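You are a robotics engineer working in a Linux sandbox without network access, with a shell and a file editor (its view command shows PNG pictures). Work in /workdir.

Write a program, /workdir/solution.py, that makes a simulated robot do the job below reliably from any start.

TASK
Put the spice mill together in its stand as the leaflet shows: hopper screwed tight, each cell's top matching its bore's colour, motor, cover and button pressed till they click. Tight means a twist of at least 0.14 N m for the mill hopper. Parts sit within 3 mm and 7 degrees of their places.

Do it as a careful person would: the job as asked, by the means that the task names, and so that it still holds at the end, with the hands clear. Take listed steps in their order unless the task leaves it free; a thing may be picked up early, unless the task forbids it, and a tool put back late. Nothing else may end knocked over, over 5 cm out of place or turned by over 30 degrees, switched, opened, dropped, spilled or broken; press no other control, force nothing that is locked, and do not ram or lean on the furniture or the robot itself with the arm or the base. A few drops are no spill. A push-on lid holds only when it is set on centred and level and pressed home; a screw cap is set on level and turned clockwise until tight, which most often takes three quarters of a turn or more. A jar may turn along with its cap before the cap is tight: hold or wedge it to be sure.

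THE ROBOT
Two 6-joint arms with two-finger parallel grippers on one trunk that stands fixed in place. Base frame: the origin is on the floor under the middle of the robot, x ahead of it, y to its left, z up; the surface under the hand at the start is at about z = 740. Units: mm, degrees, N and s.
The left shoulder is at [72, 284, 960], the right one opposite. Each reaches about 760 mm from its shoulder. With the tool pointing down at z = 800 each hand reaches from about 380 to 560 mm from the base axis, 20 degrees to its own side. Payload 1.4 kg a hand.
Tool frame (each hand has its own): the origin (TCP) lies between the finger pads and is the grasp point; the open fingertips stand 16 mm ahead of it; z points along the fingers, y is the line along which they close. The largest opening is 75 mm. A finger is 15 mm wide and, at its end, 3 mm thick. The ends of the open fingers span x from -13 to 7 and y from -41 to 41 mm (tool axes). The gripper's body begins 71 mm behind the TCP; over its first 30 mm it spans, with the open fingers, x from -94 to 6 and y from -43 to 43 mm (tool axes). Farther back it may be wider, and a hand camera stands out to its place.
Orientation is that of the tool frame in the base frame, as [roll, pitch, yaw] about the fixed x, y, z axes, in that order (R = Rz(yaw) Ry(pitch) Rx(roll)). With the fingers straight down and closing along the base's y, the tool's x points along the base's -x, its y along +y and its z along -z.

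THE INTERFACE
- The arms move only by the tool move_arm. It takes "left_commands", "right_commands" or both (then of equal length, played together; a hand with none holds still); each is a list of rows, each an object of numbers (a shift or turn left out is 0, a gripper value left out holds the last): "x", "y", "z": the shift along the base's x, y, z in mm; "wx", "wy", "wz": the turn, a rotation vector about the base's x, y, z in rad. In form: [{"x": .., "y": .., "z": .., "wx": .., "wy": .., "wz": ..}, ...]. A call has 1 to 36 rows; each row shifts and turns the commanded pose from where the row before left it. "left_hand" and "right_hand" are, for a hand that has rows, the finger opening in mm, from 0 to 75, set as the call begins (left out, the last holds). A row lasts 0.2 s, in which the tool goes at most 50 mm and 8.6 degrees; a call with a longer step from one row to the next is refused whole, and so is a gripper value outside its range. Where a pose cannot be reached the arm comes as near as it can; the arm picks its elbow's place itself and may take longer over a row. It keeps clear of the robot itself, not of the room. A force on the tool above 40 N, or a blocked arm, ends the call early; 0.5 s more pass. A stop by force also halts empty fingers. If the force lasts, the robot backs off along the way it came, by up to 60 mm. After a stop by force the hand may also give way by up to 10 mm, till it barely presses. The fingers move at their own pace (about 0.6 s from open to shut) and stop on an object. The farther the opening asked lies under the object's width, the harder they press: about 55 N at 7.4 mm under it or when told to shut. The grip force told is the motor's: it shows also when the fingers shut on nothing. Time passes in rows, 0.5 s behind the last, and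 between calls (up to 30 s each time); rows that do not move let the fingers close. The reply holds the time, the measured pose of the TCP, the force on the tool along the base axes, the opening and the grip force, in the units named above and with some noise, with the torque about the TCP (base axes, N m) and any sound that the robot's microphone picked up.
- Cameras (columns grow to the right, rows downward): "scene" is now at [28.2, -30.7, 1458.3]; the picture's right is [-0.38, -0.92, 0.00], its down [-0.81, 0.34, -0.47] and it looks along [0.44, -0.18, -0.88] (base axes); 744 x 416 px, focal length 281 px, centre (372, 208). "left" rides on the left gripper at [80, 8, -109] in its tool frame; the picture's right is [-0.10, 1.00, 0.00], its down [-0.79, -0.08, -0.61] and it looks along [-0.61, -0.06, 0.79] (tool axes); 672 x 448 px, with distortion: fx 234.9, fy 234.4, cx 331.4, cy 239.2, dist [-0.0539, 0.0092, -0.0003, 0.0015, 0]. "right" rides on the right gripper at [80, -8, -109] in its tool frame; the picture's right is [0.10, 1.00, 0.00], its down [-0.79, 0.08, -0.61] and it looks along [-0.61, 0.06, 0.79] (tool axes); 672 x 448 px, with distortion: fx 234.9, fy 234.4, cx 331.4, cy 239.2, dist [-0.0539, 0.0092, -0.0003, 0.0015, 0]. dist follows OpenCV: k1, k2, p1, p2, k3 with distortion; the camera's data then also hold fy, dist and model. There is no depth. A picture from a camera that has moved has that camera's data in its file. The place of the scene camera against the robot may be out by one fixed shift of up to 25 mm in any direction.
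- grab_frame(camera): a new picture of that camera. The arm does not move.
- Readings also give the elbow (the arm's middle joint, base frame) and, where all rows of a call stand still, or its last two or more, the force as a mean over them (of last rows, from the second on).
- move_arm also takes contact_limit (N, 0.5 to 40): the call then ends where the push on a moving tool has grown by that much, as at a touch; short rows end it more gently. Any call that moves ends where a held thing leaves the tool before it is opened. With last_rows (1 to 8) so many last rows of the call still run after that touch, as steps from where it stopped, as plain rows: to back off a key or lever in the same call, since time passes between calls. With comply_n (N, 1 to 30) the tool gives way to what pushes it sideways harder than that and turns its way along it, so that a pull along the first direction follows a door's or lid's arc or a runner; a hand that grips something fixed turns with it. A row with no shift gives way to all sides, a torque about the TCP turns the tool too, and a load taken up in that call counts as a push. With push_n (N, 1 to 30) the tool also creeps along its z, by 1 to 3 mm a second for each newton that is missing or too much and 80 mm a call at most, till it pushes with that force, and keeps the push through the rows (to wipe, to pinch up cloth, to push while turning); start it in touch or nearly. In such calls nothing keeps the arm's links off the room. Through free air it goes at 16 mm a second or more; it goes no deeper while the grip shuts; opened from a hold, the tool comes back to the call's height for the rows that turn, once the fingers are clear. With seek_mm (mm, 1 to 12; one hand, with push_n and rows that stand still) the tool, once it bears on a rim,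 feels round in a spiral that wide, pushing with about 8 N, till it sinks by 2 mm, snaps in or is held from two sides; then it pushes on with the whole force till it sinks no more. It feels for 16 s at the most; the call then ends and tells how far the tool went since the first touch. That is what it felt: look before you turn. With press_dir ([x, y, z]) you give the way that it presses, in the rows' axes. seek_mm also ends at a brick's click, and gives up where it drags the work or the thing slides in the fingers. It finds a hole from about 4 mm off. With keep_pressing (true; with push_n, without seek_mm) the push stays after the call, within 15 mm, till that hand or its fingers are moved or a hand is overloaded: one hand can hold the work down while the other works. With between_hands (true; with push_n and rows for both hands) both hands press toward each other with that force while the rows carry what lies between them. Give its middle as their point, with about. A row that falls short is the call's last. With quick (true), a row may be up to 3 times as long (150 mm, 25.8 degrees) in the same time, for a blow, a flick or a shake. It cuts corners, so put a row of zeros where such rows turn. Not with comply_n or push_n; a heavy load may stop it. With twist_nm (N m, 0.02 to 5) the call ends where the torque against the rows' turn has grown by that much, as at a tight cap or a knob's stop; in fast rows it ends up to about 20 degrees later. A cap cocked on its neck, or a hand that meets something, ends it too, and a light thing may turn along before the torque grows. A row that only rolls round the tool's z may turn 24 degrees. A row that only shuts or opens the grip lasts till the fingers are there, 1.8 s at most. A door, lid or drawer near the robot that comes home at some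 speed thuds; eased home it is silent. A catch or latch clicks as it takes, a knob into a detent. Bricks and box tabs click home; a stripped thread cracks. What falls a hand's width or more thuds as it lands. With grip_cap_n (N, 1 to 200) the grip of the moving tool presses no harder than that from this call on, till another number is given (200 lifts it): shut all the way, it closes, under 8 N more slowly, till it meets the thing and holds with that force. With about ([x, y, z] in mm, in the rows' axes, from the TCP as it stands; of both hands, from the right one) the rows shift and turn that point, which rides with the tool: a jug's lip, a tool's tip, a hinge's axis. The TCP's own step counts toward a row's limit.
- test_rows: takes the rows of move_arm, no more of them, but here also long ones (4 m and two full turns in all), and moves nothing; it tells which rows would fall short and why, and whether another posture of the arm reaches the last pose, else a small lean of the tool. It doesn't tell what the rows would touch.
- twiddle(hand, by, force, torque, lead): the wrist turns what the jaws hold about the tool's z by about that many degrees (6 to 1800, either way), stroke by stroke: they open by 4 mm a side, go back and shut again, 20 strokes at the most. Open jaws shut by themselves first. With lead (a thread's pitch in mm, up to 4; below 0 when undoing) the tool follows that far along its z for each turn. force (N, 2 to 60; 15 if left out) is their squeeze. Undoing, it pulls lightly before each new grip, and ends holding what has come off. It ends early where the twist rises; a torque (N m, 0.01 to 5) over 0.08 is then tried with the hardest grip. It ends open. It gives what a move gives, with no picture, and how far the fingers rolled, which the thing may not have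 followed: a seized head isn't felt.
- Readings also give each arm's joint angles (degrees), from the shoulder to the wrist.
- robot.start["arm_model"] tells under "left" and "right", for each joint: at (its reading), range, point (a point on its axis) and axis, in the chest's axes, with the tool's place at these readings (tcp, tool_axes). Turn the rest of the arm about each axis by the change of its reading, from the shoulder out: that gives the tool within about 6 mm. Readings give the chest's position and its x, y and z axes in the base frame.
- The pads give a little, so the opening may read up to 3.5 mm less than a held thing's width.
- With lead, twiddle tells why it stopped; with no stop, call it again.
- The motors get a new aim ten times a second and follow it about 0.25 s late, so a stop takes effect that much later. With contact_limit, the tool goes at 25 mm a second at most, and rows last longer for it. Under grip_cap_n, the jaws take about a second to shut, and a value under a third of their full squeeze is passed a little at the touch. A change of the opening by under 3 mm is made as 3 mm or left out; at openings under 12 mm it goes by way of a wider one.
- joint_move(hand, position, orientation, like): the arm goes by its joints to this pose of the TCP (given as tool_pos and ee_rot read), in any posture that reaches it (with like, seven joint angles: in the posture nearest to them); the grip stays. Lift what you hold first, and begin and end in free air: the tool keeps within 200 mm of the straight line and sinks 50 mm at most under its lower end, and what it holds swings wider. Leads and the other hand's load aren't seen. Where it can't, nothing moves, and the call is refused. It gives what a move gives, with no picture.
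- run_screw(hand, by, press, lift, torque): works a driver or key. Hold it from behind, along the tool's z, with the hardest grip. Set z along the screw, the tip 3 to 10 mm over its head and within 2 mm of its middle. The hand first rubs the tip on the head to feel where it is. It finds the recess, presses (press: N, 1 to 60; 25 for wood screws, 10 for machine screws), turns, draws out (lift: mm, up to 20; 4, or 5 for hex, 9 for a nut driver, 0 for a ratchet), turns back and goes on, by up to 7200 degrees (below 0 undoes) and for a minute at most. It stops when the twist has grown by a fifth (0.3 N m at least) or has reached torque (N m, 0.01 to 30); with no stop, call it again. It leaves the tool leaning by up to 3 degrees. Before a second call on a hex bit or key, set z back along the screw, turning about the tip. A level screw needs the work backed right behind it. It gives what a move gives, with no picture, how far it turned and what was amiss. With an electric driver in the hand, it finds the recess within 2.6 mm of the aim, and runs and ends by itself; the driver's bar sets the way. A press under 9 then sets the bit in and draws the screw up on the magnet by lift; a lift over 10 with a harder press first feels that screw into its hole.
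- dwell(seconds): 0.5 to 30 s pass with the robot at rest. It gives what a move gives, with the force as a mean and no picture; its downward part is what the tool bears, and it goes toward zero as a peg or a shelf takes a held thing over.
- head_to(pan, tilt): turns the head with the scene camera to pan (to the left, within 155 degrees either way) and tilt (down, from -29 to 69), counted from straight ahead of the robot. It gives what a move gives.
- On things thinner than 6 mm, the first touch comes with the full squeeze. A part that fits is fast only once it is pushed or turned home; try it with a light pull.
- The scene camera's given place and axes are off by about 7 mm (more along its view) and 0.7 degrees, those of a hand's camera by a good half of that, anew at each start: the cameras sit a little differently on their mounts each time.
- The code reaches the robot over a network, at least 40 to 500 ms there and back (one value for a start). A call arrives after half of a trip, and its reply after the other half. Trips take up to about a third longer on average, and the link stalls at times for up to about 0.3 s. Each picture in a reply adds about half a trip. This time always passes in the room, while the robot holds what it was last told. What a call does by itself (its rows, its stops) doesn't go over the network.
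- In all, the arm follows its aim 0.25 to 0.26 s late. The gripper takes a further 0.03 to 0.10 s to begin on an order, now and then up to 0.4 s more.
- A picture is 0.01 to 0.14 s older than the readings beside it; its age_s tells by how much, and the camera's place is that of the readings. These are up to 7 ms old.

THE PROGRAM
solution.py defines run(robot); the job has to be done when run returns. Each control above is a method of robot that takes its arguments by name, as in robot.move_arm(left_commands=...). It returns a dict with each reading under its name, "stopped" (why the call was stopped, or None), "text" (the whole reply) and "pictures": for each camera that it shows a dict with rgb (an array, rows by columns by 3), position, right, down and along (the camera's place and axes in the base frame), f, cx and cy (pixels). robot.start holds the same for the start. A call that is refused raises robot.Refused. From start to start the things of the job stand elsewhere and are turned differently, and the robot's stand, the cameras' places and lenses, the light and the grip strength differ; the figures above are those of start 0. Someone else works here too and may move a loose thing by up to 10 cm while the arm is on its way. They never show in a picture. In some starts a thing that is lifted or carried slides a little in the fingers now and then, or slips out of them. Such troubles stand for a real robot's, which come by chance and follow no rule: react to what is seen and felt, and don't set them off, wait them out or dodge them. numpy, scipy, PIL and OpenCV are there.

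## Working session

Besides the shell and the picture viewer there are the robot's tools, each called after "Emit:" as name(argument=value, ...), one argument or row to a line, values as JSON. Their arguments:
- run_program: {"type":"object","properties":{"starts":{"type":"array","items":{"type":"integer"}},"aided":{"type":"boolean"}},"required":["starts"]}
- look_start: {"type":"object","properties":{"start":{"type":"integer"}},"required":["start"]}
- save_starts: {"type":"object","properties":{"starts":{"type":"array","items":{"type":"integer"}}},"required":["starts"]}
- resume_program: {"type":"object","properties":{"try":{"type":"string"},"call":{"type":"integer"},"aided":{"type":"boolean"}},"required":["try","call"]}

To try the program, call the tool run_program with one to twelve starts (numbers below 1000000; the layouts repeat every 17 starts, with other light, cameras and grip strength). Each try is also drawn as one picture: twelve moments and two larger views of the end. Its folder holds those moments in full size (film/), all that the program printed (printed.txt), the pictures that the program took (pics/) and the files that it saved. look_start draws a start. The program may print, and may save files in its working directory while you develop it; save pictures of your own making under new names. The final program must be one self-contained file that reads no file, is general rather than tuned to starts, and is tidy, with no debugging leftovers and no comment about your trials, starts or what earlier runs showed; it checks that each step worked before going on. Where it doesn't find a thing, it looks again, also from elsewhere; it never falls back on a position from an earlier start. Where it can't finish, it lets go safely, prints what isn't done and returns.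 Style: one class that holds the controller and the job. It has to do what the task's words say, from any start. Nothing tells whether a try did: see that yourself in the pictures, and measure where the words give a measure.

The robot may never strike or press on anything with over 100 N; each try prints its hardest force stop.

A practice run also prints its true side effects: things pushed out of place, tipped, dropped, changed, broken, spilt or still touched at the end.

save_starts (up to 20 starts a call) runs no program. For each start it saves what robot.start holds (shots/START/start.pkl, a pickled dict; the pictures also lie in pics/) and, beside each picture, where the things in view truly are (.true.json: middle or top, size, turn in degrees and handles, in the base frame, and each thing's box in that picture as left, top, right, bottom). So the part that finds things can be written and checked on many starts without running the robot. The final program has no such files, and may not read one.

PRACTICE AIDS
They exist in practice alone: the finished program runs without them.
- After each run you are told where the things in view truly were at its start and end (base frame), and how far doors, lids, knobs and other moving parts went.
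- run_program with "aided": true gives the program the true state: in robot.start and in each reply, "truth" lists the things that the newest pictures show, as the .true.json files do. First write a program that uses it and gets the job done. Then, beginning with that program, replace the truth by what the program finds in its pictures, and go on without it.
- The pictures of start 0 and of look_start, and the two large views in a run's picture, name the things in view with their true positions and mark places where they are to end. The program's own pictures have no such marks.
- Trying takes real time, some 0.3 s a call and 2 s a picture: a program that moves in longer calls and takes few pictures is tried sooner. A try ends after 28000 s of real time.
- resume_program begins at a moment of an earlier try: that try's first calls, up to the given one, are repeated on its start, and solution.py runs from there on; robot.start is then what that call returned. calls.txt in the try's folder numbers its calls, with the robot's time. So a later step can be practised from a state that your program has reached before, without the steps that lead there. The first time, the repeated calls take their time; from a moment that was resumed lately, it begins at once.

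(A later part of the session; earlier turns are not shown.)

```bash
cd /workdir && cat src/a_geo.py src/b_vis.py
```

```text
from types import SimpleNamespace

import cv2
import numpy as np
from scipy import ndimage
from scipy.spatial.transform import Rotation

HANDS = ("left", "right")
TABLE = 740.0
UP = np.array([0.0, 0.0, 1.0])
inv = np.linalg.inv
norm = np.linalg.norm


# ---------------------------------------------------------------- frames (4 x 4, mm and degrees)

def frame(position=(0, 0, 0), axes=np.eye(3)):
    result = np.eye(4)
    result[:3, :3], result[:3, 3] = axes, position
    return result


def shift(x=0.0, y=0.0, z=0.0):
    return frame((x, y, z))


def turn(x=0.0, y=0.0, z=0.0):
    """The turn given by a rotation vector."""
    return frame(axes=cv2.Rodrigues(np.radians([float(x), float(y), float(z)]))[0])


def euler(position, angles):
    return frame(position, Rotation.from_euler("xyz", angles, degrees=True).as_matrix())


def apply(pose, points):
    """Points carried by a pose, or by each of a stack of poses."""
    turned = np.asarray(points, float) @ np.swapaxes(pose[..., :3, :3], -1, -2)
    return turned + (pose[:3, 3] if pose.ndim == 2 else pose[..., None, :3, 3])


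def unit(vectors):
    return vectors / np.maximum(norm(vectors, axis=-1, keepdims=True), 1e-9)


def offset(start, end):
    """Shift and rotation vector that lead from one pose to another, in base axes."""
    rotation = Rotation.from_matrix(end[:3, :3] @ start[:3, :3].T)
    return np.r_[end[:3, 3] - start[:3, 3], rotation.as_rotvec(degrees=True)]


def moved(pose, step, pivot=None):
    """A pose shifted by step[:3] and turned by step[3:] about its origin or a pivot."""
    spin, result = Rotation.from_rotvec(step[..., 3:], degrees=True).as_matrix(), np.array(pose)
    result[..., :3, :3] = spin @ pose[..., :3, :3]
    result[..., :3, 3] += step[..., :3]
    if pivot is not None:
        result[:3, 3] += (spin - np.eye(3)) @ (pose[:3, 3] - pivot)
    return result


def swing(start, end):
    """The shortest rotation vector from one direction to another."""
    across = np.cross(start, end)
    return unit(across) * np.degrees(np.arctan2(norm(across), start @ end))


def angle(one, other):
    return np.degrees(np.arctan2(norm(np.cross(one, other)), one @ other))


def heading(vector):
    return np.degrees(np.arctan2(vector[1], vector[0]))


def pointing(position, yaw=0.0, pitch=0.0, roll=0.0):
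    """A tool pose with the fingers down, leaning by pitch towards the direction yaw."""
    return frame(position) @ turn(z=yaw) @ turn(y=180 - pitch) @ turn(z=roll)


# ---------------------------------------------------------------- the arms

MIRROR = {"right": np.eye(4), "left": np.diag([1.0, -1, 1, 1])}
SHOULDER = np.array([60.0, -300, 960])
LINKS = (((0, 0, 0), 2), ((20, 0, 0), 1), ((0, 0, 264), 1), ((-60, 0, 245), 1), ((0, 0, 74), 0), ((0, 35.35, 0), 1))
FLANGE = shift(44, 130.95, 0) @ turn(x=-90)
LOWEST = np.array([-148, -88, 20, -88, 2, -118])
HIGHEST = np.array([173, 118, 175, 88, 178, 118])


def chain(hand, joints):
    """The frames of the six joints and of the tool, for a set of joint angles or a stack of them."""
    joints = np.radians(joints)
    pose, frames = frame(SHOULDER), []
    for index, (link, axis) in enumerate(LINKS):
        step, one, other = np.tile(frame(link), (*joints.shape[:-1], 1, 1)), (axis + 1) % 3, (axis + 2) % 3
        step[..., one, one] = step[..., other, other] = np.cos(joints[..., index])
        step[..., other, one], step[..., one, other] = np.sin(joints[..., index]), -np.sin(joints[..., index])
        pose = pose @ step
        frames.append(pose)
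    return MIRROR[hand] @ np.stack(frames + [pose @ FLANGE], -3) @ MIRROR[hand]


def tool_at(hand, joints):
    return chain(hand, joints)[..., -1, :, :]


def joints_for(hand, tool):
    """Joint angles for a tool pose or a stack of them; the elbow is past its limit where the arm is too short."""
    tool = MIRROR[hand] @ tool @ MIRROR[hand] @ inv(FLANGE)
    axes = tool[..., :3, :3]
    x, y, z = np.moveaxis(tool[..., :3, 3] - 35.35 * axes[..., 1] - SHOULDER, -1, 0)
    base = np.arctan2(y, x)
    cos, sin = np.cos(base), np.sin(base)
    ahead = cos * axes[..., 0, 1] + sin * axes[..., 1, 1]
    side = cos[..., None] * axes[..., 1, :] - sin[..., None] * axes[..., 0, :]
    slope = np.arctan2(ahead, axes[..., 2, 1])
    r, z = np.hypot(x, y) - 20 - 74 * np.sin(slope), z - 74 * np.cos(slope)
    fore = np.hypot(60, 245)
    stretch = (r * r + z * z - 264 ** 2 - fore ** 2) / (2 * 264 * fore)
    bend = np.arccos(np.clip(stretch, -1, 1))
    upper = np.arctan2(r, z) - np.arctan2(fore * np.sin(bend), 264 + fore * np.cos(bend))
    elbow = bend + np.arctan2(60, 245) - np.clip(stretch - 1, 0, 0.3)
    wrist = (slope - upper - elbow + np.pi) % (2 * np.pi) - np.pi
    return np.degrees(np.stack([base, upper, elbow, wrist, np.arccos(np.clip(side[..., 1], -1, 1)),
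                                np.arctan2(side[..., 0], -side[..., 2])], -1))


def slack(hand, tool):
    """Degrees left to the nearest joint limit; negative out of reach."""
    joints = joints_for(hand, tool)
    return np.minimum(joints - LOWEST, HIGHEST - joints).min(-1)


def jacobian(hand, tool):
    """How the tool shifts and turns for each degree of each joint."""
    frames = chain(hand, joints_for(hand, tool))
    axes = np.stack([frames[..., index, :3, axis] for index, (_, axis) in enumerate(LINKS)], -2)
    levers = frames[..., 6:, :3, 3] - frames[..., :6, :3, 3]
    return np.swapaxes(np.concatenate([np.radians(np.cross(axes, levers)), axes], -1), -1, -2)


def error_map(hand, tool):
    """The error of a read tool pose per unit of six joint offsets and of six local shifts and turns."""
    usual = jacobian(hand, MIRROR[hand] @ pointing((430, -50, 800), 35) @ MIRROR[hand])
    by_joints = jacobian(hand, tool) - usual * np.repeat([1, 0], 3)[:, None]
    return np.concatenate([by_joints, np.broadcast_to(np.eye(6), by_joints.shape)], -1)


# ---------------------------------------------------------------- the parts

COLOURS = {
    "table": (105, 130, 105), "black": (34, 37, 33), "grey": (74, 78, 77), "white": (195, 200, 182),
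    "red": (148, 48, 38), "orange": (190, 108, 50), "teal": (35, 65, 57), "steel": (135, 133, 117),
    "clear": (122, 137, 121), "quarters": (0, 0, 0), "pale": (105, 106, 97), "maroon": (75, 26, 20),
    "wood": (120, 90, 55), "dull": (73, 86, 67),
}
MATERIAL = {name: index for index, name in enumerate(COLOURS)}
PALETTE = np.array(list(COLOURS.values()), float)
VAGUE = [MATERIAL[name] for name in ("table", "steel", "dull", "clear")]

# Turned outlines: radius, height and the material from there to the next point.
PROFILES = {
    "stand": [(0, 0, "grey"), (50, 0, "grey"), (50, 4, "grey"), (46.2, 22, "grey"), (28.45, 22, "grey"),
              (26.05, 8, "grey"), (0, 8, "grey")],
    "foot": [(0, 0, "steel"), (25.5, 0, "dull"), (25.5, 36, "steel"), (21.9, 36, "black"), (21.9, 44, "black"),
             (19.5, 44, "black"), (19.5, 36, "steel"), (15.5, 6, "grey"), (0, 6, "grey")],
    "cone": [(0, 0, "white"), (15, 0, "white"), (15, 4, "white"), (5.5, 21, "white"), (3, 21, "steel"),
             (3, 44, "orange"), (6, 44, "orange"), (6, 63, "orange"), (4.6, 66, "orange"), (0, 66, "orange")],
    "hopper": [(22.15, 0, "clear"), (25.1, 0, "teal"), (25.1, 5.8, "clear"), (25, 40, "clear"),
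               (22.15, 40, "clear")],
    "motor": [(0, 0, "black"), (20.7, 0, "black"), (20.7, 5, "black"), (24.5, 5, "black"), (24.5, 10, "black"),
              (21.9, 10, "black"), (21.9, 24, "quarters"), (21.9, 58, "quarters"), (0, 58, "quarters")],
    "cell": [(0, 0, "steel"), (5, 0, "white"), (6.95, 0, "white"), (6.95, 34.6, "red"), (6.95, 48.85, "red"), (2.2, 48.85, "steel"),
             (2.2, 50, "steel"), (0, 50, "steel")],
    "cover": [(0, 72, "black"), (23.5, 72, "black"), (23.5, 0, "steel"), (25.5, 0, "steel"), (25.5, 73.7, "steel"),
              (3.9, 73.7, "black"), (3.9, 82, "black"), (0, 82, "black")],
    "button": [(0, 0, "black"), (12, 0, "black"), (12, 13.6, "black"), (0, 14, "black")],
}
OUTLINES = {name: np.array([point[:2] for point in points], float) for name, points in PROFILES.items()}
SKINS = {name: np.array([MATERIAL[point[2]] for point in points]) for name, points in PROFILES.items()}
RADIUS = {name: outline[:, 0].max() for name, outline in OUTLINES.items()}
HEIGHT = {name: outline[:, 1].max() for name, outline in OUTLINES.items()}
BORE_RADIUS = 7.8
BORES = 11.9 * np.array([[1, 0], [-1, 0], [0, 1], [0, -1]])     # in the motor's frame: two red, two white


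def kind(name):
    return name.rstrip("0123456789")


def middle(name, pose):
    return apply(pose, [0, 0, HEIGHT[kind(name)] / 2])


def rims(name):
    """Points round the cylinder that holds a part, in its frame."""
    radius, height = RADIUS[kind(name)], HEIGHT[kind(name)]
    return np.array([(radius * np.cos(a), radius * np.sin(a), z) for a in np.arange(12) * np.pi / 6
                     for z in (0, height / 2, height)])


def cast(bodies, eye, rays, through="clear"):
    """Distance and material of the first surface on each ray; bodies are (name, pose) pairs."""
    nearest, material = np.full(len(rays), np.inf), np.zeros(len(rays), int)
    for name, pose in bodies:
        origin, along = apply(inv(pose), eye), rays @ pose[:3, :3]
        solid = np.flatnonzero(SKINS[name][:-1] != MATERIAL.get(through))
        (r0, z0), (r1, z1) = OUTLINES[name][solid].T, OUTLINES[name][solid + 1].T
        z1 = z1 + 1e-3 * (z1 == z0)
        slope = (r1 - r0) / (z1 - z0)
        radius, growth = r0 + slope * (origin[2] - z0), slope * along[:, 2:]
        a = (along[:, :2] ** 2).sum(1)[:, None] - growth ** 2
        b = (along[:, :2] @ origin[:2])[:, None] - radius * growth
        with np.errstate(all="ignore"):
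            root = np.sqrt(b * b - a * (origin[:2] @ origin[:2] - radius ** 2))
            reach = np.stack([(-b - root) / a, (root - b) / a])
            share = (origin[2] + reach * along[:, 2:] - z0) / (z1 - z0)
            reach = np.where((share >= 0) & (share <= 1) & (reach > 0), reach, np.inf).min(0)
        first = np.flatnonzero(reach.min(1) < nearest)
        nearest[first], skin = reach[first].min(1), SKINS[name][solid[reach[first].argmin(1)]]
        if name == "motor":
            spot = origin[:2] + nearest[first, None] * along[first, :2]
            red = abs(spot[:, 0]) > abs(spot[:, 1])
            bore = norm(spot[:, None] - BORES, axis=2).min(1) < BORE_RADIUS
            shades = np.array([MATERIAL[shade] for shade in ("white", "red", "pale", "maroon")])
            skin = np.where(skin == MATERIAL["quarters"], shades[red + 2 * bore], skin)
        material[first] = skin
    return nearest, material


def wire(name, eye, pitch):
    """Points and tangents, about pitch apart, on a part's rims and on its silhouette as seen from eye."""
    points, tangents = [], []

    def ring(radius, height, centre=(0, 0)):
        angles = np.linspace(0, 2 * np.pi, int(np.clip(2 * np.pi * radius / pitch, 6, 90)), endpoint=False)
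        points.append(np.c_[centre + radius * np.c_[np.cos(angles), np.sin(angles)], np.full(len(angles), height)])
        tangents.append(np.c_[-np.sin(angles), np.cos(angles), 0 * angles])

    def line(bearing, low, high):
        ends = np.array([[r * np.cos(bearing), r * np.sin(bearing), z] for r, z in (low, high)])
        count = int(min(norm(ends[1] - ends[0]) / pitch, 30))
        points.append(ends[0] + (np.arange(count)[:, None] + 0.5) / max(count, 1) * (ends[1] - ends[0]))
        tangents.append(np.tile(unit(ends[1] - ends[0]), (count, 1)))

    outline, skin = OUTLINES[name], SKINS[name]
    for radius, height in outline[outline[:, 0] > 0]:
        ring(radius, height)
    for low, high in zip(outline, outline[1:]):
        if high[1] - low[1] > 2:
            touch = (low[0] + (high[0] - low[0]) / (high[1] - low[1]) * (eye[2] - low[1])) / max(norm(eye[:2]), 1e-6)
            for side in (-1, 1) if abs(touch) < 1 else ():
                line(np.arctan2(eye[1], eye[0]) + side * np.arccos(touch), low, high)
    if name == "motor":
        for quarter, centre in enumerate(BORES):
            ring(BORE_RADIUS, HEIGHT[name], centre)
            line((quarter + 0.5) * np.pi / 2, outline[-3], outline[-2])
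            line((quarter + 0.5) * np.pi / 2, (11, HEIGHT[name]), outline[-2])
    return np.vstack(points), np.vstack(tangents)


# ---------------------------------------------------------------- pictures

FINGER = np.array([[-47.1, 1.8, -31.7], [-5.9, -0.2, 15.45], [6.8, 0, 16.1], [6.46, 2.86, 16.26],
                   [6.6, 7.5, -10.55], [6.9, 23.9, -50.6], [8, 26, -62], [-75, 3, -62]])
PALM = np.array([[x, y, z] for x in (-94, 8) for y in (-46, 46) for z in (-62, -75)], float)


def finger(gap, side):
    return (FINGER + [0, gap / 2, 0]) * [1, side, 1]


def camera_pose(picture):
    axes = np.c_[picture["right"], picture["down"], picture["along"]]
    return frame(picture["position"], Rotation.from_matrix(axes).as_matrix())


def make_view(picture, pose):
    """A picture with its camera's pose, ready for matching."""
    rgb = np.asarray(picture["rgb"], np.float32)
    rgb = rgb * np.float32(115 / np.clip(np.median(rgb.mean(2)), 50, 160))
    blind = np.pad(np.zeros(np.subtract(rgb.shape[:2], 6), np.uint8), 3, constant_values=1)
    return SimpleNamespace(
        pose=pose, eye=pose[:3, 3], rgb=rgb, sharp=cv2.GaussianBlur(rgb, (0, 0), 0.7), blind=blind,
        focal=np.array([picture["f"], picture.get("fy", picture["f"])]), size=np.array(rgb.shape[1::-1]),
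        centre=np.array([picture["cx"], picture["cy"]]), lens=np.array(picture.get("dist", np.zeros(5)), float))


def project(view, points):
    local = (points - view.eye) @ view.pose[:3, :3]
    x, y = np.moveaxis(local[..., :2] / np.maximum(local[..., 2:], 5), -1, 0)
    k1, k2, p1, p2, _ = view.lens
    r = np.minimum(x * x + y * y, 6)
    gain = 1 + k1 * r + k2 * r * r
    bent = np.stack([x * gain + 2 * p1 * x * y + p2 * (r + 2 * x * x),
                     y * gain + 2 * p2 * x * y + p1 * (r + 2 * y * y)], -1)
    return view.centre + view.focal * bent


def rays_through(view, pixels):
    flat = ((np.reshape(pixels, (-1, 1, 2)) - view.centre) / view.focal).astype(float)
    flat = cv2.undistortPoints(flat, np.eye(3), view.lens)[:, 0]
    return unit(np.c_[flat, np.ones(len(flat))]) @ view.pose[:3, :3].T


def indices(view, pixels):
    """Row and column indices of pixels, kept inside the picture."""
    whole = np.clip(np.rint(pixels), 0, view.size - 1).astype(int)
    return whole[..., 1], whole[..., 0]


def sees(view, points):
    return (view.blind[indices(view, project(view, points))] == 0) & ((points - view.eye) @ view.pose[:3, 2] > 20)


def hide(view, points, margin=2):
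    """Mark the convex hull of points as not to be used."""
    hull = cv2.convexHull(np.rint(np.clip(project(view, points), -2000, 2000)).astype(np.int32))
    cv2.fillConvexPoly(view.blind, hull, 1)
    cv2.polylines(view.blind, [hull], True, 1, 2 * margin)


def edge_normals(view, points, tangents):
    pixels = project(view, points)
    return pixels, unit(project(view, points + 0.05 * tangents) - pixels)[:, ::-1] * [-1, 1]


def visible_edges(view, bodies, others=(), spacing=3.0):
    """Visible edge points of bodies, their pixels and normals, and the colour step expected across each."""
    points, tangents = [], []
    for name, pose in bodies:
        eye = apply(inv(pose), view.eye)
        spots, ways = wire(name, eye, spacing * norm(eye - [0, 0, HEIGHT[name] / 2]) / view.focal[0])
        points.append(apply(pose, spots))
        tangents.append(ways @ pose[:3, :3].T)
    points, tangents, scene = np.vstack(points), np.vstack(tangents), [*bodies, *others]
    sight = points - view.eye
    shown = sees(view, points) & (cast(scene, view.eye, unit(sight))[0] > norm(sight, axis=1) - 0.7)
    points = points[shown]
    pixels, normals = edge_normals(view, points, tangents[shown])
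    if not len(points):
        return points, pixels, normals, points
    before, after = (cast(scene, view.eye, rays_through(view, pixels + side * normals))[1] for side in (-1.2, 1.2))
    step = PALETTE[after] - PALETTE[before]
    step[np.isin(before, VAGUE) & np.isin(after, VAGUE)] = 0
    return points, pixels, normals, step


def response(gradient, step):
    """How strongly colour gradients answer to the steps expected there."""
    size = np.sqrt((gradient ** 2).sum(-1))
    return np.where(step.any(-1), np.maximum((gradient * unit(step)).sum(-1), 0.25 * size), 0.7 * size)


def nearest_edges(view, pixels, normals, step, span):
    """For each point, the offset along its normal to the likeliest edge, and that edge's strength (0 to 1)."""
    offsets = np.arange(-np.ceil(2 * span) - 1, np.ceil(2 * span) + 1.1, 0.5)
    spots = (pixels[:, None] + normals[:, None] * offsets[:, None]).astype(np.float32)
    colours = cv2.remap(view.sharp, spots[..., 0], spots[..., 1], cv2.INTER_CUBIC, None, cv2.BORDER_REPLICATE)
    rise = response(colours[:, 2:] - colours[:, :-2], step[:, None])
    left, middle, right = rise[:, :-2], rise[:, 1:-1], rise[:, 2:]
    strength = middle ** 2 / (middle ** 2 + 8 ** 2) * (middle >= left) * (middle > right)
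    place = offsets[2:-2] + 0.25 * np.clip((left - right) / np.minimum(left - 2 * middle + right, -1e-6), -1, 1)
    best = np.arange(len(pixels)), (strength * np.exp(-0.5 * (place / span) ** 2)).argmax(1)
    return place[best], strength[best]


def likely_shifts(view, points, normals, step, shifts, count):
    """The few well separated shifts of edge points that fit the picture best."""
    soft = cv2.GaussianBlur(view.rgb, (0, 0), 1.3)
    across, down = (cv2.Sobel(soft, cv2.CV_32F, *order) / 8 for order in ((1, 0), (0, 1)))
    some = slice(None, None, len(points) // 150 + 1)
    points, normals, step = points[some], normals[some].astype(np.float32), step[some].astype(np.float32)
    weight, scores = np.where(step.any(1), 1, 0.6), []
    for part in np.array_split(shifts, len(shifts) // 2000 + 1):
        at = indices(view, project(view, points + part[:, None]))
        rise = response(across[at] * normals[:, :1] + down[at] * normals[:, 1:], step)
        scores.append(np.where(view.blind[at], 0.3, rise / (rise + 7)) @ weight)
    scores, best = np.concatenate(scores), []
    spots = points.mean(0) + shifts
    size = np.ptp(project(view, points), axis=0).max() / 2
    places = np.c_[project(view, spots), 2 * size * np.log(norm(spots - view.eye, axis=1))]
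    for _ in range(count):
        best.append(shifts[scores.argmax()])
        scores[norm(places - places[scores.argmax()], axis=1) < 4] = -1
    return best


def shift_grid(view, point, spread):
    """Shifts of a point that cover a position covariance in steps of about two pixels."""
    distance = norm(point - view.eye)
    sight = (point - view.eye) / distance
    side = unit(np.cross(view.pose[:3, 1], sight))
    axes, steps = np.array([side, np.cross(sight, side), sight]), distance / view.focal[0] * np.array([2, 2, 10])
    counts = np.minimum(2.7 * np.sqrt(np.diag(axes @ spread @ axes.T)) / steps, 40).astype(int)
    shifts = np.stack(np.meshgrid(*(np.arange(-n, n + 1) for n in counts)), -1).reshape(-1, 3) * steps @ axes
    wider = spread + axes.T @ np.diag(steps ** 2 / 16) @ axes
    return shifts[((shifts @ inv(wider)) * shifts).sum(1) < 8]


def edge_slopes(view, points, normals, pivot):
    """How edge points move along their normals as their body shifts and turns about a pivot."""
    pixels = project(view, points)
    slope = np.stack([((project(view, points + 0.01 * axis) - pixels) * normals).sum(1) for axis in np.eye(3)], 1)
    return 100 * np.c_[slope, np.radians(np.cross(points - pivot, slope))]


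def refine(view, group, start, guess, pivot, prior, others, spans):
    """Pull a group of parts from a start onto the nearest edges: pose, match (0 to 1), merit, covariance."""
    pose, local = start, apply(inv(guess), pivot)
    for span in spans:
        points, pixels, normals, step = visible_edges(view, [(name, pose @ place) for name, place in group], others)
        if len(points) < 10:
            return pose, 0.0, -1.0, inv(prior)
        miss, strength = nearest_edges(view, pixels, normals, step, span)
        slopes, trust = edge_slopes(view, points, normals, apply(pose, local)), np.where(step.any(1), 1, 0.5)
        gone = offset(guess @ frame(local), pose @ frame(local))
        noise, change = max(0.45 * span, 0.4), np.zeros(6)
        for _ in range(4):
            rest = miss - slopes @ change
            weight = strength * trust / (noise ** 2 + rest ** 2) / 2
            information = slopes.T * weight @ slopes + prior
            change = np.linalg.solve(information, slopes.T @ (weight * miss) - prior @ gone)
        pose = moved(pose, change, apply(pose, local))
    match = (strength * np.exp(-0.5 * (rest / 0.8) ** 2)) @ trust / trust.sum()
    return pose, match, match - 0.004 * gone @ prior @ gone, inv(information)


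def fit(view, group, guess, spread, others=(), tries=6):
    """The pose of a rigid group of (name, pose in the group) near a guess, whose covariance is spread."""
    pivot = np.mean([apply(guess @ place, [0, 0, HEIGHT[name] / 2]) for name, place in group], 0)
    points, _, normals, step = visible_edges(view, [(name, guess @ place) for name, place in group], others)
    if len(points) < 10:
        return guess, 0.0, spread
    prior = inv(spread)
    starts = likely_shifts(view, points, normals, step, shift_grid(view, pivot, spread[:3, :3]), tries)
    fits = [refine(view, group, frame(start) @ guess, guess, pivot, prior, others, (3, 2, 1.5, 1))
            for start in starts]
    pose, match, _, spread = refine(view, group, max(fits, key=lambda fit: fit[2])[0], guess, pivot, prior,
                                         others, (1, 0.8))
    return pose, match, spread


def calibrate(view, gap):
    """The pose of a hand's camera in its tool frame, from the outline of the fingers."""
    points, tangents = [], []
    for side in (-1, 1):
        corners = finger(gap, side)
        for low, high, count in zip(corners, corners[1:], (16, 3, 1, 8, 14)):
            points.append(low + np.linspace(0.1, 1, count + 2)[1:-1, None] * (high - low))
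            tangents.append(np.tile(unit(high - low), (count, 1)))
    points, tangents = np.vstack(points), np.vstack(tangents)
    axes, step = view.pose[:3, :3], np.zeros_like(points)
    spread = axes @ np.diag([4.0, 4, 8]) ** 2 @ axes.T
    shifts = np.vstack([shift_grid(view, points.mean(0), spread) + axes @ [x, y, z]
                        for x in (0, 0.6) for y in (0, 0.6) for z in (-2, 0, 2)])
    error = likely_shifts(view, points, edge_normals(view, points, tangents)[1], step, shifts, 1)[0]
    for span in (1.5, 1, 1, 0.8):
        pixels, normals = edge_normals(view, points + error, tangents)
        miss, strength = nearest_edges(view, pixels, normals, step, span)
        slopes = edge_slopes(view, points + error, normals, view.eye)[:, :3]
        weight = strength / (0.15 * span ** 2 + miss ** 2)
        error = error + np.linalg.solve(slopes.T * weight @ slopes + inv(spread), slopes.T @ (weight * miss))
    return frame(-error) @ view.pose, np.mean(strength * np.exp(-0.5 * miss ** 2))
```

```bash
cd /workdir && cat src/c_find.py src/d_plan.py
```

```text
# ---------------------------------------------------------------- finding things anywhere on the table

TONES = np.array([[0.17, 0.17, 0.17], [-1.75, 3.5, -1.75], [0.75, 0, -0.75]], np.float32)  # light, green, warm
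LIKENESS = {"motor": 0.7, "stand": 0.55, "button": 0.77, "cell": 0.52, "cone": 0.55, "foot": 0.77, "hopper": 0.58,
            "cover": 0.58}                      # the least that counts as found, in the order of searching
TILE = 150
GRID = np.stack(np.mgrid[100:860:10, -850:660:10, TABLE:TABLE + 400:10], -1)
REST = 8                                        # height of a cell's underside on its wooden rest


def tones(rgb):
    return np.log(np.asarray(rgb, np.float32) + 15) @ TONES.T


def tamed(difference):
    """A difference of tones as its direction and its size, neither of which grows past a bound."""
    size = (difference ** 2).sum(-1, keepdims=True)
    return np.dstack([difference / np.sqrt(size + 0.25), 1.3 * size / (size + 0.06)]).astype(np.float32)


def contrast(view):
    """How each pixel differs in tone from the bare table around it, and which pixels show bare table."""
    tone = tones(view.sharp)
    bare = (tone[..., 1] > 0.4) & (view.blind == 0)
    usual = np.median(tone[bare], 0) if bare.any() else tones(COLOURS["table"])
    possible = (abs(tone - usual) < [0.5, 0.28, 0.25]).all(2) & (view.blind == 0)
    table, allowed = usual, np.array([0.35, 0.2, 0.15])
    for _ in range(3):
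        weight = ndimage.binary_opening((abs(tone - table) < allowed).all(2) & possible, iterations=3)
        weight = weight.astype(np.float32)[..., None]
        blurred = cv2.GaussianBlur(np.dstack([tone * weight, weight]), (0, 0), 12)
        table, allowed = (blurred[..., :3] + 1e-4 * usual) / (blurred[..., 3:] + 1e-4), np.array([0.15, 0.16, 0.12])
    return tamed((tone - table) * (view.blind == 0)[..., None]), (abs(tone - table) < allowed).all(2) & possible


def attitudes(part, upset=False):
    """The ways a part may rest at the table's origin: as it is laid out, or also knocked over."""
    standing = [shift(z=TABLE) @ turn(z=yaw) for yaw in range(0, 180, 20 if part == "motor" else 180)]
    lying = [shift(z=TABLE + RADIUS[part]) @ turn(z=yaw) @ turn(y=90) @ shift(z=-HEIGHT[part] / 2)
             for yaw in range(0, 360, 15)]
    inverted = [shift(z=TABLE + HEIGHT[part]) @ turn(x=180)]
    if part == "cell":
        lying += [shift(z=REST) @ pose for pose in lying]
    if upset:
        return standing + lying + inverted
    return lying if part in ("cell", "cover") else standing


def on_rest(name, pose):
    return kind(name) == "cell" and abs(pose[2, 2]) < 0.7 and 4 < middle(name, pose)[2] - TABLE - RADIUS["cell"] < 25


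def render(view, bodies, margin):
    """The top left pixel of a patch round bodies, and the material seen at each half pixel of it."""
    corners = project(view, np.vstack([apply(pose, rims(name)) for name, pose in bodies]))
    low, high = np.floor(corners.min(0)) - margin, np.ceil(corners.max(0)) + margin
    pixels = np.stack(np.meshgrid(*(np.arange(a - 0.25, b + 0.5, 0.5) for a, b in zip(low, high))), -1)
    return low.astype(int), cast(bodies, view.eye, rays_through(view, pixels), None)[1].reshape(pixels.shape[:2])


def similarity(window, pattern, mask):
    """How alike a masked pattern and each place of a window are, in structure and in mean tone (1 at best)."""
    area, mean = mask.sum(), np.average(pattern.reshape(-1, 4), 0, mask.ravel())
    pattern = (pattern - mean) * mask[..., None]
    means = np.dstack([cv2.matchTemplate(layer, mask, cv2.TM_CCORR) for layer in cv2.split(window)]) / area
    variance = cv2.matchTemplate((window ** 2).sum(2), mask, cv2.TM_CCORR) / area - (means ** 2).sum(2)
    common = cv2.matchTemplate(window, pattern, cv2.TM_CCORR) / area
    return 2 * common / (variance + (pattern ** 2).sum() / area + 2 * ((means - mean) ** 2).sum(2) + 1e-4)


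def likeness(view, difference, bodies, reach):
    """How well bodies, shifted level by up to about reach, explain the tones: (0 to 1, shift) for the best few."""
    (name, pose), anchor = bodies[0], middle(*bodies[0])
    pixel = project(view, anchor)
    span = int(abs(project(view, anchor + reach * np.eye(3)[:2]) - pixel).sum(0).max()) + 1
    corner, material = render(view, bodies, 4)
    colours, border = PALETTE[material].astype(np.float32), 7
    if on_rest(name, pose):
        colours[material == 0], border = COLOURS["wood"], 5
    pattern = tamed(tones(cv2.GaussianBlur(colours, (0, 0), 1.6)[::2, ::2]) - tones(COLOURS["table"]))
    mask = ndimage.binary_dilation(material > 0, iterations=border)[::2, ::2].astype(np.float32)
    left, top = corner - span
    window = cv2.warpAffine(difference, np.float32([[1, 0, -left], [0, 1, -top]]), np.add(mask.shape[::-1], 2 * span))
    score = similarity(window, pattern, mask)
    peaks = np.argwhere((score == cv2.dilate(score, np.ones((5, 5)))) & (score > 0.3))
    if not len(peaks):
        return []
    rays = rays_through(view, pixel + peaks[:, ::-1] - span)
    shifts = view.eye + rays * (anchor[2] - view.eye[2]) / rays[:, 2:] - anchor
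    return sorted(zip(score[tuple(peaks.T)], shifts), key=lambda peak: -peak[0])[:5]


def search(view, difference, group, poses):
    """Where on the table a group of parts seems to be, in one of the given poses: (likeness, pose), best first."""
    name = group[0][0]

    def near(pose, reach):
        bodies = [(part, pose @ place) for part, place in group]
        return [(score, frame(way) @ pose) for score, way in likeness(view, difference, bodies, reach)]

    def distinct(hits, count):
        best = []
        for score, pose in sorted(hits, key=lambda hit: -hit[0]):
            if len(best) < count and all(norm(middle(name, pose) - middle(name, other)) > 22 for _, other in best):
                best.append((score, pose))
        return best

    hits, best = [], []
    for spot in np.mgrid[240:700:TILE, -650:450:TILE, TABLE:TABLE + 1].reshape(3, -1).T:
        sight = spot - view.eye
        if 150 < norm(sight) < -3 * sight[2] and angle(sight, view.pose[:3, 2]) < 55:
            hits += [hit for pose in shift(*spot[:2]) @ np.array(poses) for hit in near(pose, TILE / 2)]
    for _, rough in distinct(hits, 10):
        best += [hit for pose in shift(*middle(name, rough)[:2]) @ np.array(poses) for hit in near(pose, 8)]
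    return distinct(best, 10)


def silhouette(view, name, pose, margin):
    """The pixels that a part covers, with a margin."""
    mask = np.zeros(view.blind.shape, np.uint8)
    hull = cv2.convexHull(np.rint(project(view, apply(pose, rims(name)))).astype(np.int32))
    cv2.fillConvexPoly(mask, hull, 1)
    return cv2.polylines(mask, [hull], True, 1, 2 * margin) > 0


def chart(view, difference, free):
    """From the pixels that show free table: the distance to foreign things in GRID, and the room on the table."""
    wood = tamed(tones([[COLOURS["wood"]]]) - tones(COLOURS["table"]))
    flat = ndimage.binary_dilation(ndimage.binary_opening(norm(difference - wood, axis=2) < 0.3), iterations=5)
    taken = ndimage.binary_closing(ndimage.binary_opening(~free), iterations=2, border_value=1)
    at = indices(view, project(view, GRID))
    ground = ndimage.binary_opening(~taken[at][..., 0], iterations=3)
    table = np.zeros(ground.shape, np.uint8)
    cv2.fillConvexPoly(table, cv2.convexHull(np.argwhere(ground)[:, ::-1].astype(np.int32)), 1)
    standing = (taken & ~flat)[at] & ndimage.binary_erosion(table, iterations=2, border_value=0)[..., None]
    solid = np.logical_and.accumulate(standing & (GRID[..., 2] < TABLE + 200), 2)
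    solid[-1] = True
    return ndimage.distance_transform_edt(~solid, 10) - 5, ndimage.distance_transform_edt(~taken[at][..., 0], 10) - 5


def halved(view):
    """A view at half its resolution."""
    small = {key: cv2.resize(getattr(view, key), None, fx=0.5, fy=0.5, interpolation=cv2.INTER_AREA)
             for key in ("rgb", "sharp", "blind")}
    small.update(focal=view.focal / 2, centre=view.centre / 2 - 0.25, size=view.size // 2)
    return SimpleNamespace(**{**vars(view), **small})


# ---------------------------------------------------------------- bulk and grasps

GRIPPER = np.array(
    [[x, y, -85, 21] for x in (-78, -44, -10) for y in (-28, 0, 28)]
    + [[-44, 0, z, 38] for z in (-120, -150)] + [[10, 0, -115, 15], [45, 0, -115, 15], [84, 0, -115, 21]], float)
BULK = {**HEIGHT, "cover": 74}                  # heights to keep clear of
ANCHOR = np.array([0.0, 0, 8])                  # the point between the pads that is put on a part's axis
WALL = 37                                       # radius of the middle of the stand's wall
GRIP_HEIGHT = {"stand": 18, "foot": 29, "cone": 51, "hopper": 23, "motor": 38, "cell": 43, "cover": 48, "button": 0}
WIDTH = {"stand": 22, "foot": 51, "cone": 12, "hopper": 50, "motor": 44.4, "cell": 14, "cover": 51, "button": 24}
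OPENING = {"stand": 38, "foot": 75, "cone": 40, "hopper": 75, "motor": 72, "cell": 30, "cover": 75, "button": 50}


def lying(pose):
    return abs(pose[2, 2]) < 0.7


def lower_end(name, pose):
    return apply(pose, [0, 0, HEIGHT[kind(name)] * (pose[2, 2] < 0)])


def hand_balls(gap, load=None):
    """Balls (x, y, z, radius) in the tool frame that cover the hand and its load, a (name, pose) pair."""
    balls = [GRIPPER]
    for side in (-1, 1):
        back, heel, tip, edge, waist, knuckle, root, far = finger(gap, side)
        for ends in ((heel, back), (tip, edge), (edge, waist), (waist, knuckle), (back, far),
                     (heel + [0, 3 * side, 0], (root + far) / 2)):
            balls.append(np.c_[np.linspace(*ends, 5), np.zeros(5)])
    if load:
        balls.append(np.pad(apply(load[1], rims(load[0])), ((0, 0), (0, 1))))
    return np.vstack(balls)


def arm_balls(hand, joints, carried):
    """Centres and radii of balls that cover an arm and the balls it carries, for a stack of joint angles."""
    frames = chain(hand, joints)
    spots = frames[:, :, :3, 3]
    links = np.stack([spots[:, index] + share * (spots[:, index + 1] - spots[:, index])
                      for index, shares in ((1, (0.5, 0.75)), (2, (0, 0.25, 0.5, 0.75)), (3, (0,)), (4, (0, 1)))
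                      for share in shares], 1)
    return (np.concatenate([links, apply(frames[:, -1], carried[:, :3])], 1),
            np.r_[np.full(links.shape[1], 50), carried[:, 3]])


def distance_to(name, pose, points):
    """Signed distance of points from the cylinder round a part."""
    local = apply(inv(pose), points)
    out = np.hypot(local[..., 0], local[..., 1]) - RADIUS[kind(name)]
    over = np.maximum(-local[..., 2], local[..., 2] - BULK[kind(name)])
    return np.hypot(np.maximum(out, 0), np.maximum(over, 0)) + np.minimum(np.maximum(out, over), 0)


def backed(tool, distance):
    """The tool drawn back and up from a grasp, within the plane of its pads."""
    across, along = tool[..., :3, 1], tool[..., :3, 2]
    result = np.array(tool)
    result[..., :3, 3] += distance * unit(unit(UP - across * across[..., 2:]) - along)
    return result


def grasp(name, pose, height, yaw, pitch, lean=0, side=0):
    """The tool pose that holds a part at a height on its axis, raised till the tips clear what it rests on."""
    part = kind(name)
    floor = TABLE + (12 if part == "stand" else REST + 1 if on_rest(name, pose) else 1)
    plane = frame(apply(pose, [0, 0, height])) @ turn(z=yaw) @ shift(y=side) @ turn(x=lean)
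    tool = plane @ turn(y=180 - pitch) @ frame(-ANCHOR)
    tips = apply(tool, np.vstack([finger(OPENING[part], way)[:4] for way in (-1, 1)]))
    return frame(plane[:3, 2] * max(floor - tips[:, 2].min(), 0) / plane[2, 2]) @ tool


def grip_height(name, end_up):
    """Where on its axis a part is held, if its top (end_up 1) or its bottom (-1) is to point up."""
    return GRIP_HEIGHT[kind(name)] if end_up > 0 else HEIGHT[kind(name)] - GRIP_HEIGHT[kind(name)]


def grasps(name, pose, end_up):
    """Tool poses that would hold a part where it rests, and what speaks against each."""
    part, yaw, height = kind(name), heading(pose[:3, 2]), grip_height(name, end_up)
    if on_rest(name, pose):
        ways = [(HEIGHT[part] / 2, yaw + flip, pitch, 0, 0) for flip in (0, 180) for pitch in (0, 10, 20, 30)]
    elif lying(pose):
        ways = [(height, yaw + flip, pitch, lean, 0) for flip in (0, 180) for pitch in range(-30, 51, 10)
                for lean in (range(-32, 33, 8) if RADIUS[part] > 20 else (0,))]
    else:
        height = max(height, HEIGHT[part] - height) if pose[2, 2] * end_up < 0 and part == "cell" else height
        ways = [(height, yaw, pitch, 0, side) for yaw in range(0, 360, 10)
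                for pitch in (0, 10, 20, 30, 38, 45, 50, 55, 60)
                for side in ((-WALL, WALL) if part == "stand" else (0,))]
    return (np.array([grasp(name, pose, *way) for way in ways]),
            np.array([(pitch / 40) ** 2 + (lean / 20) ** 2 for _, _, pitch, lean, _ in ways]))


def squeezed(name, place):
    """A part's pose in the tool frame once the pads have centred it."""
    if kind(name) == "stand":
        return place
    centre, axis = middle(name, place), place[:3, 2]
    return moved(place, np.r_[0, -centre[1], 0, swing(axis, unit(axis * [1, 0, 1]))], centre)
```

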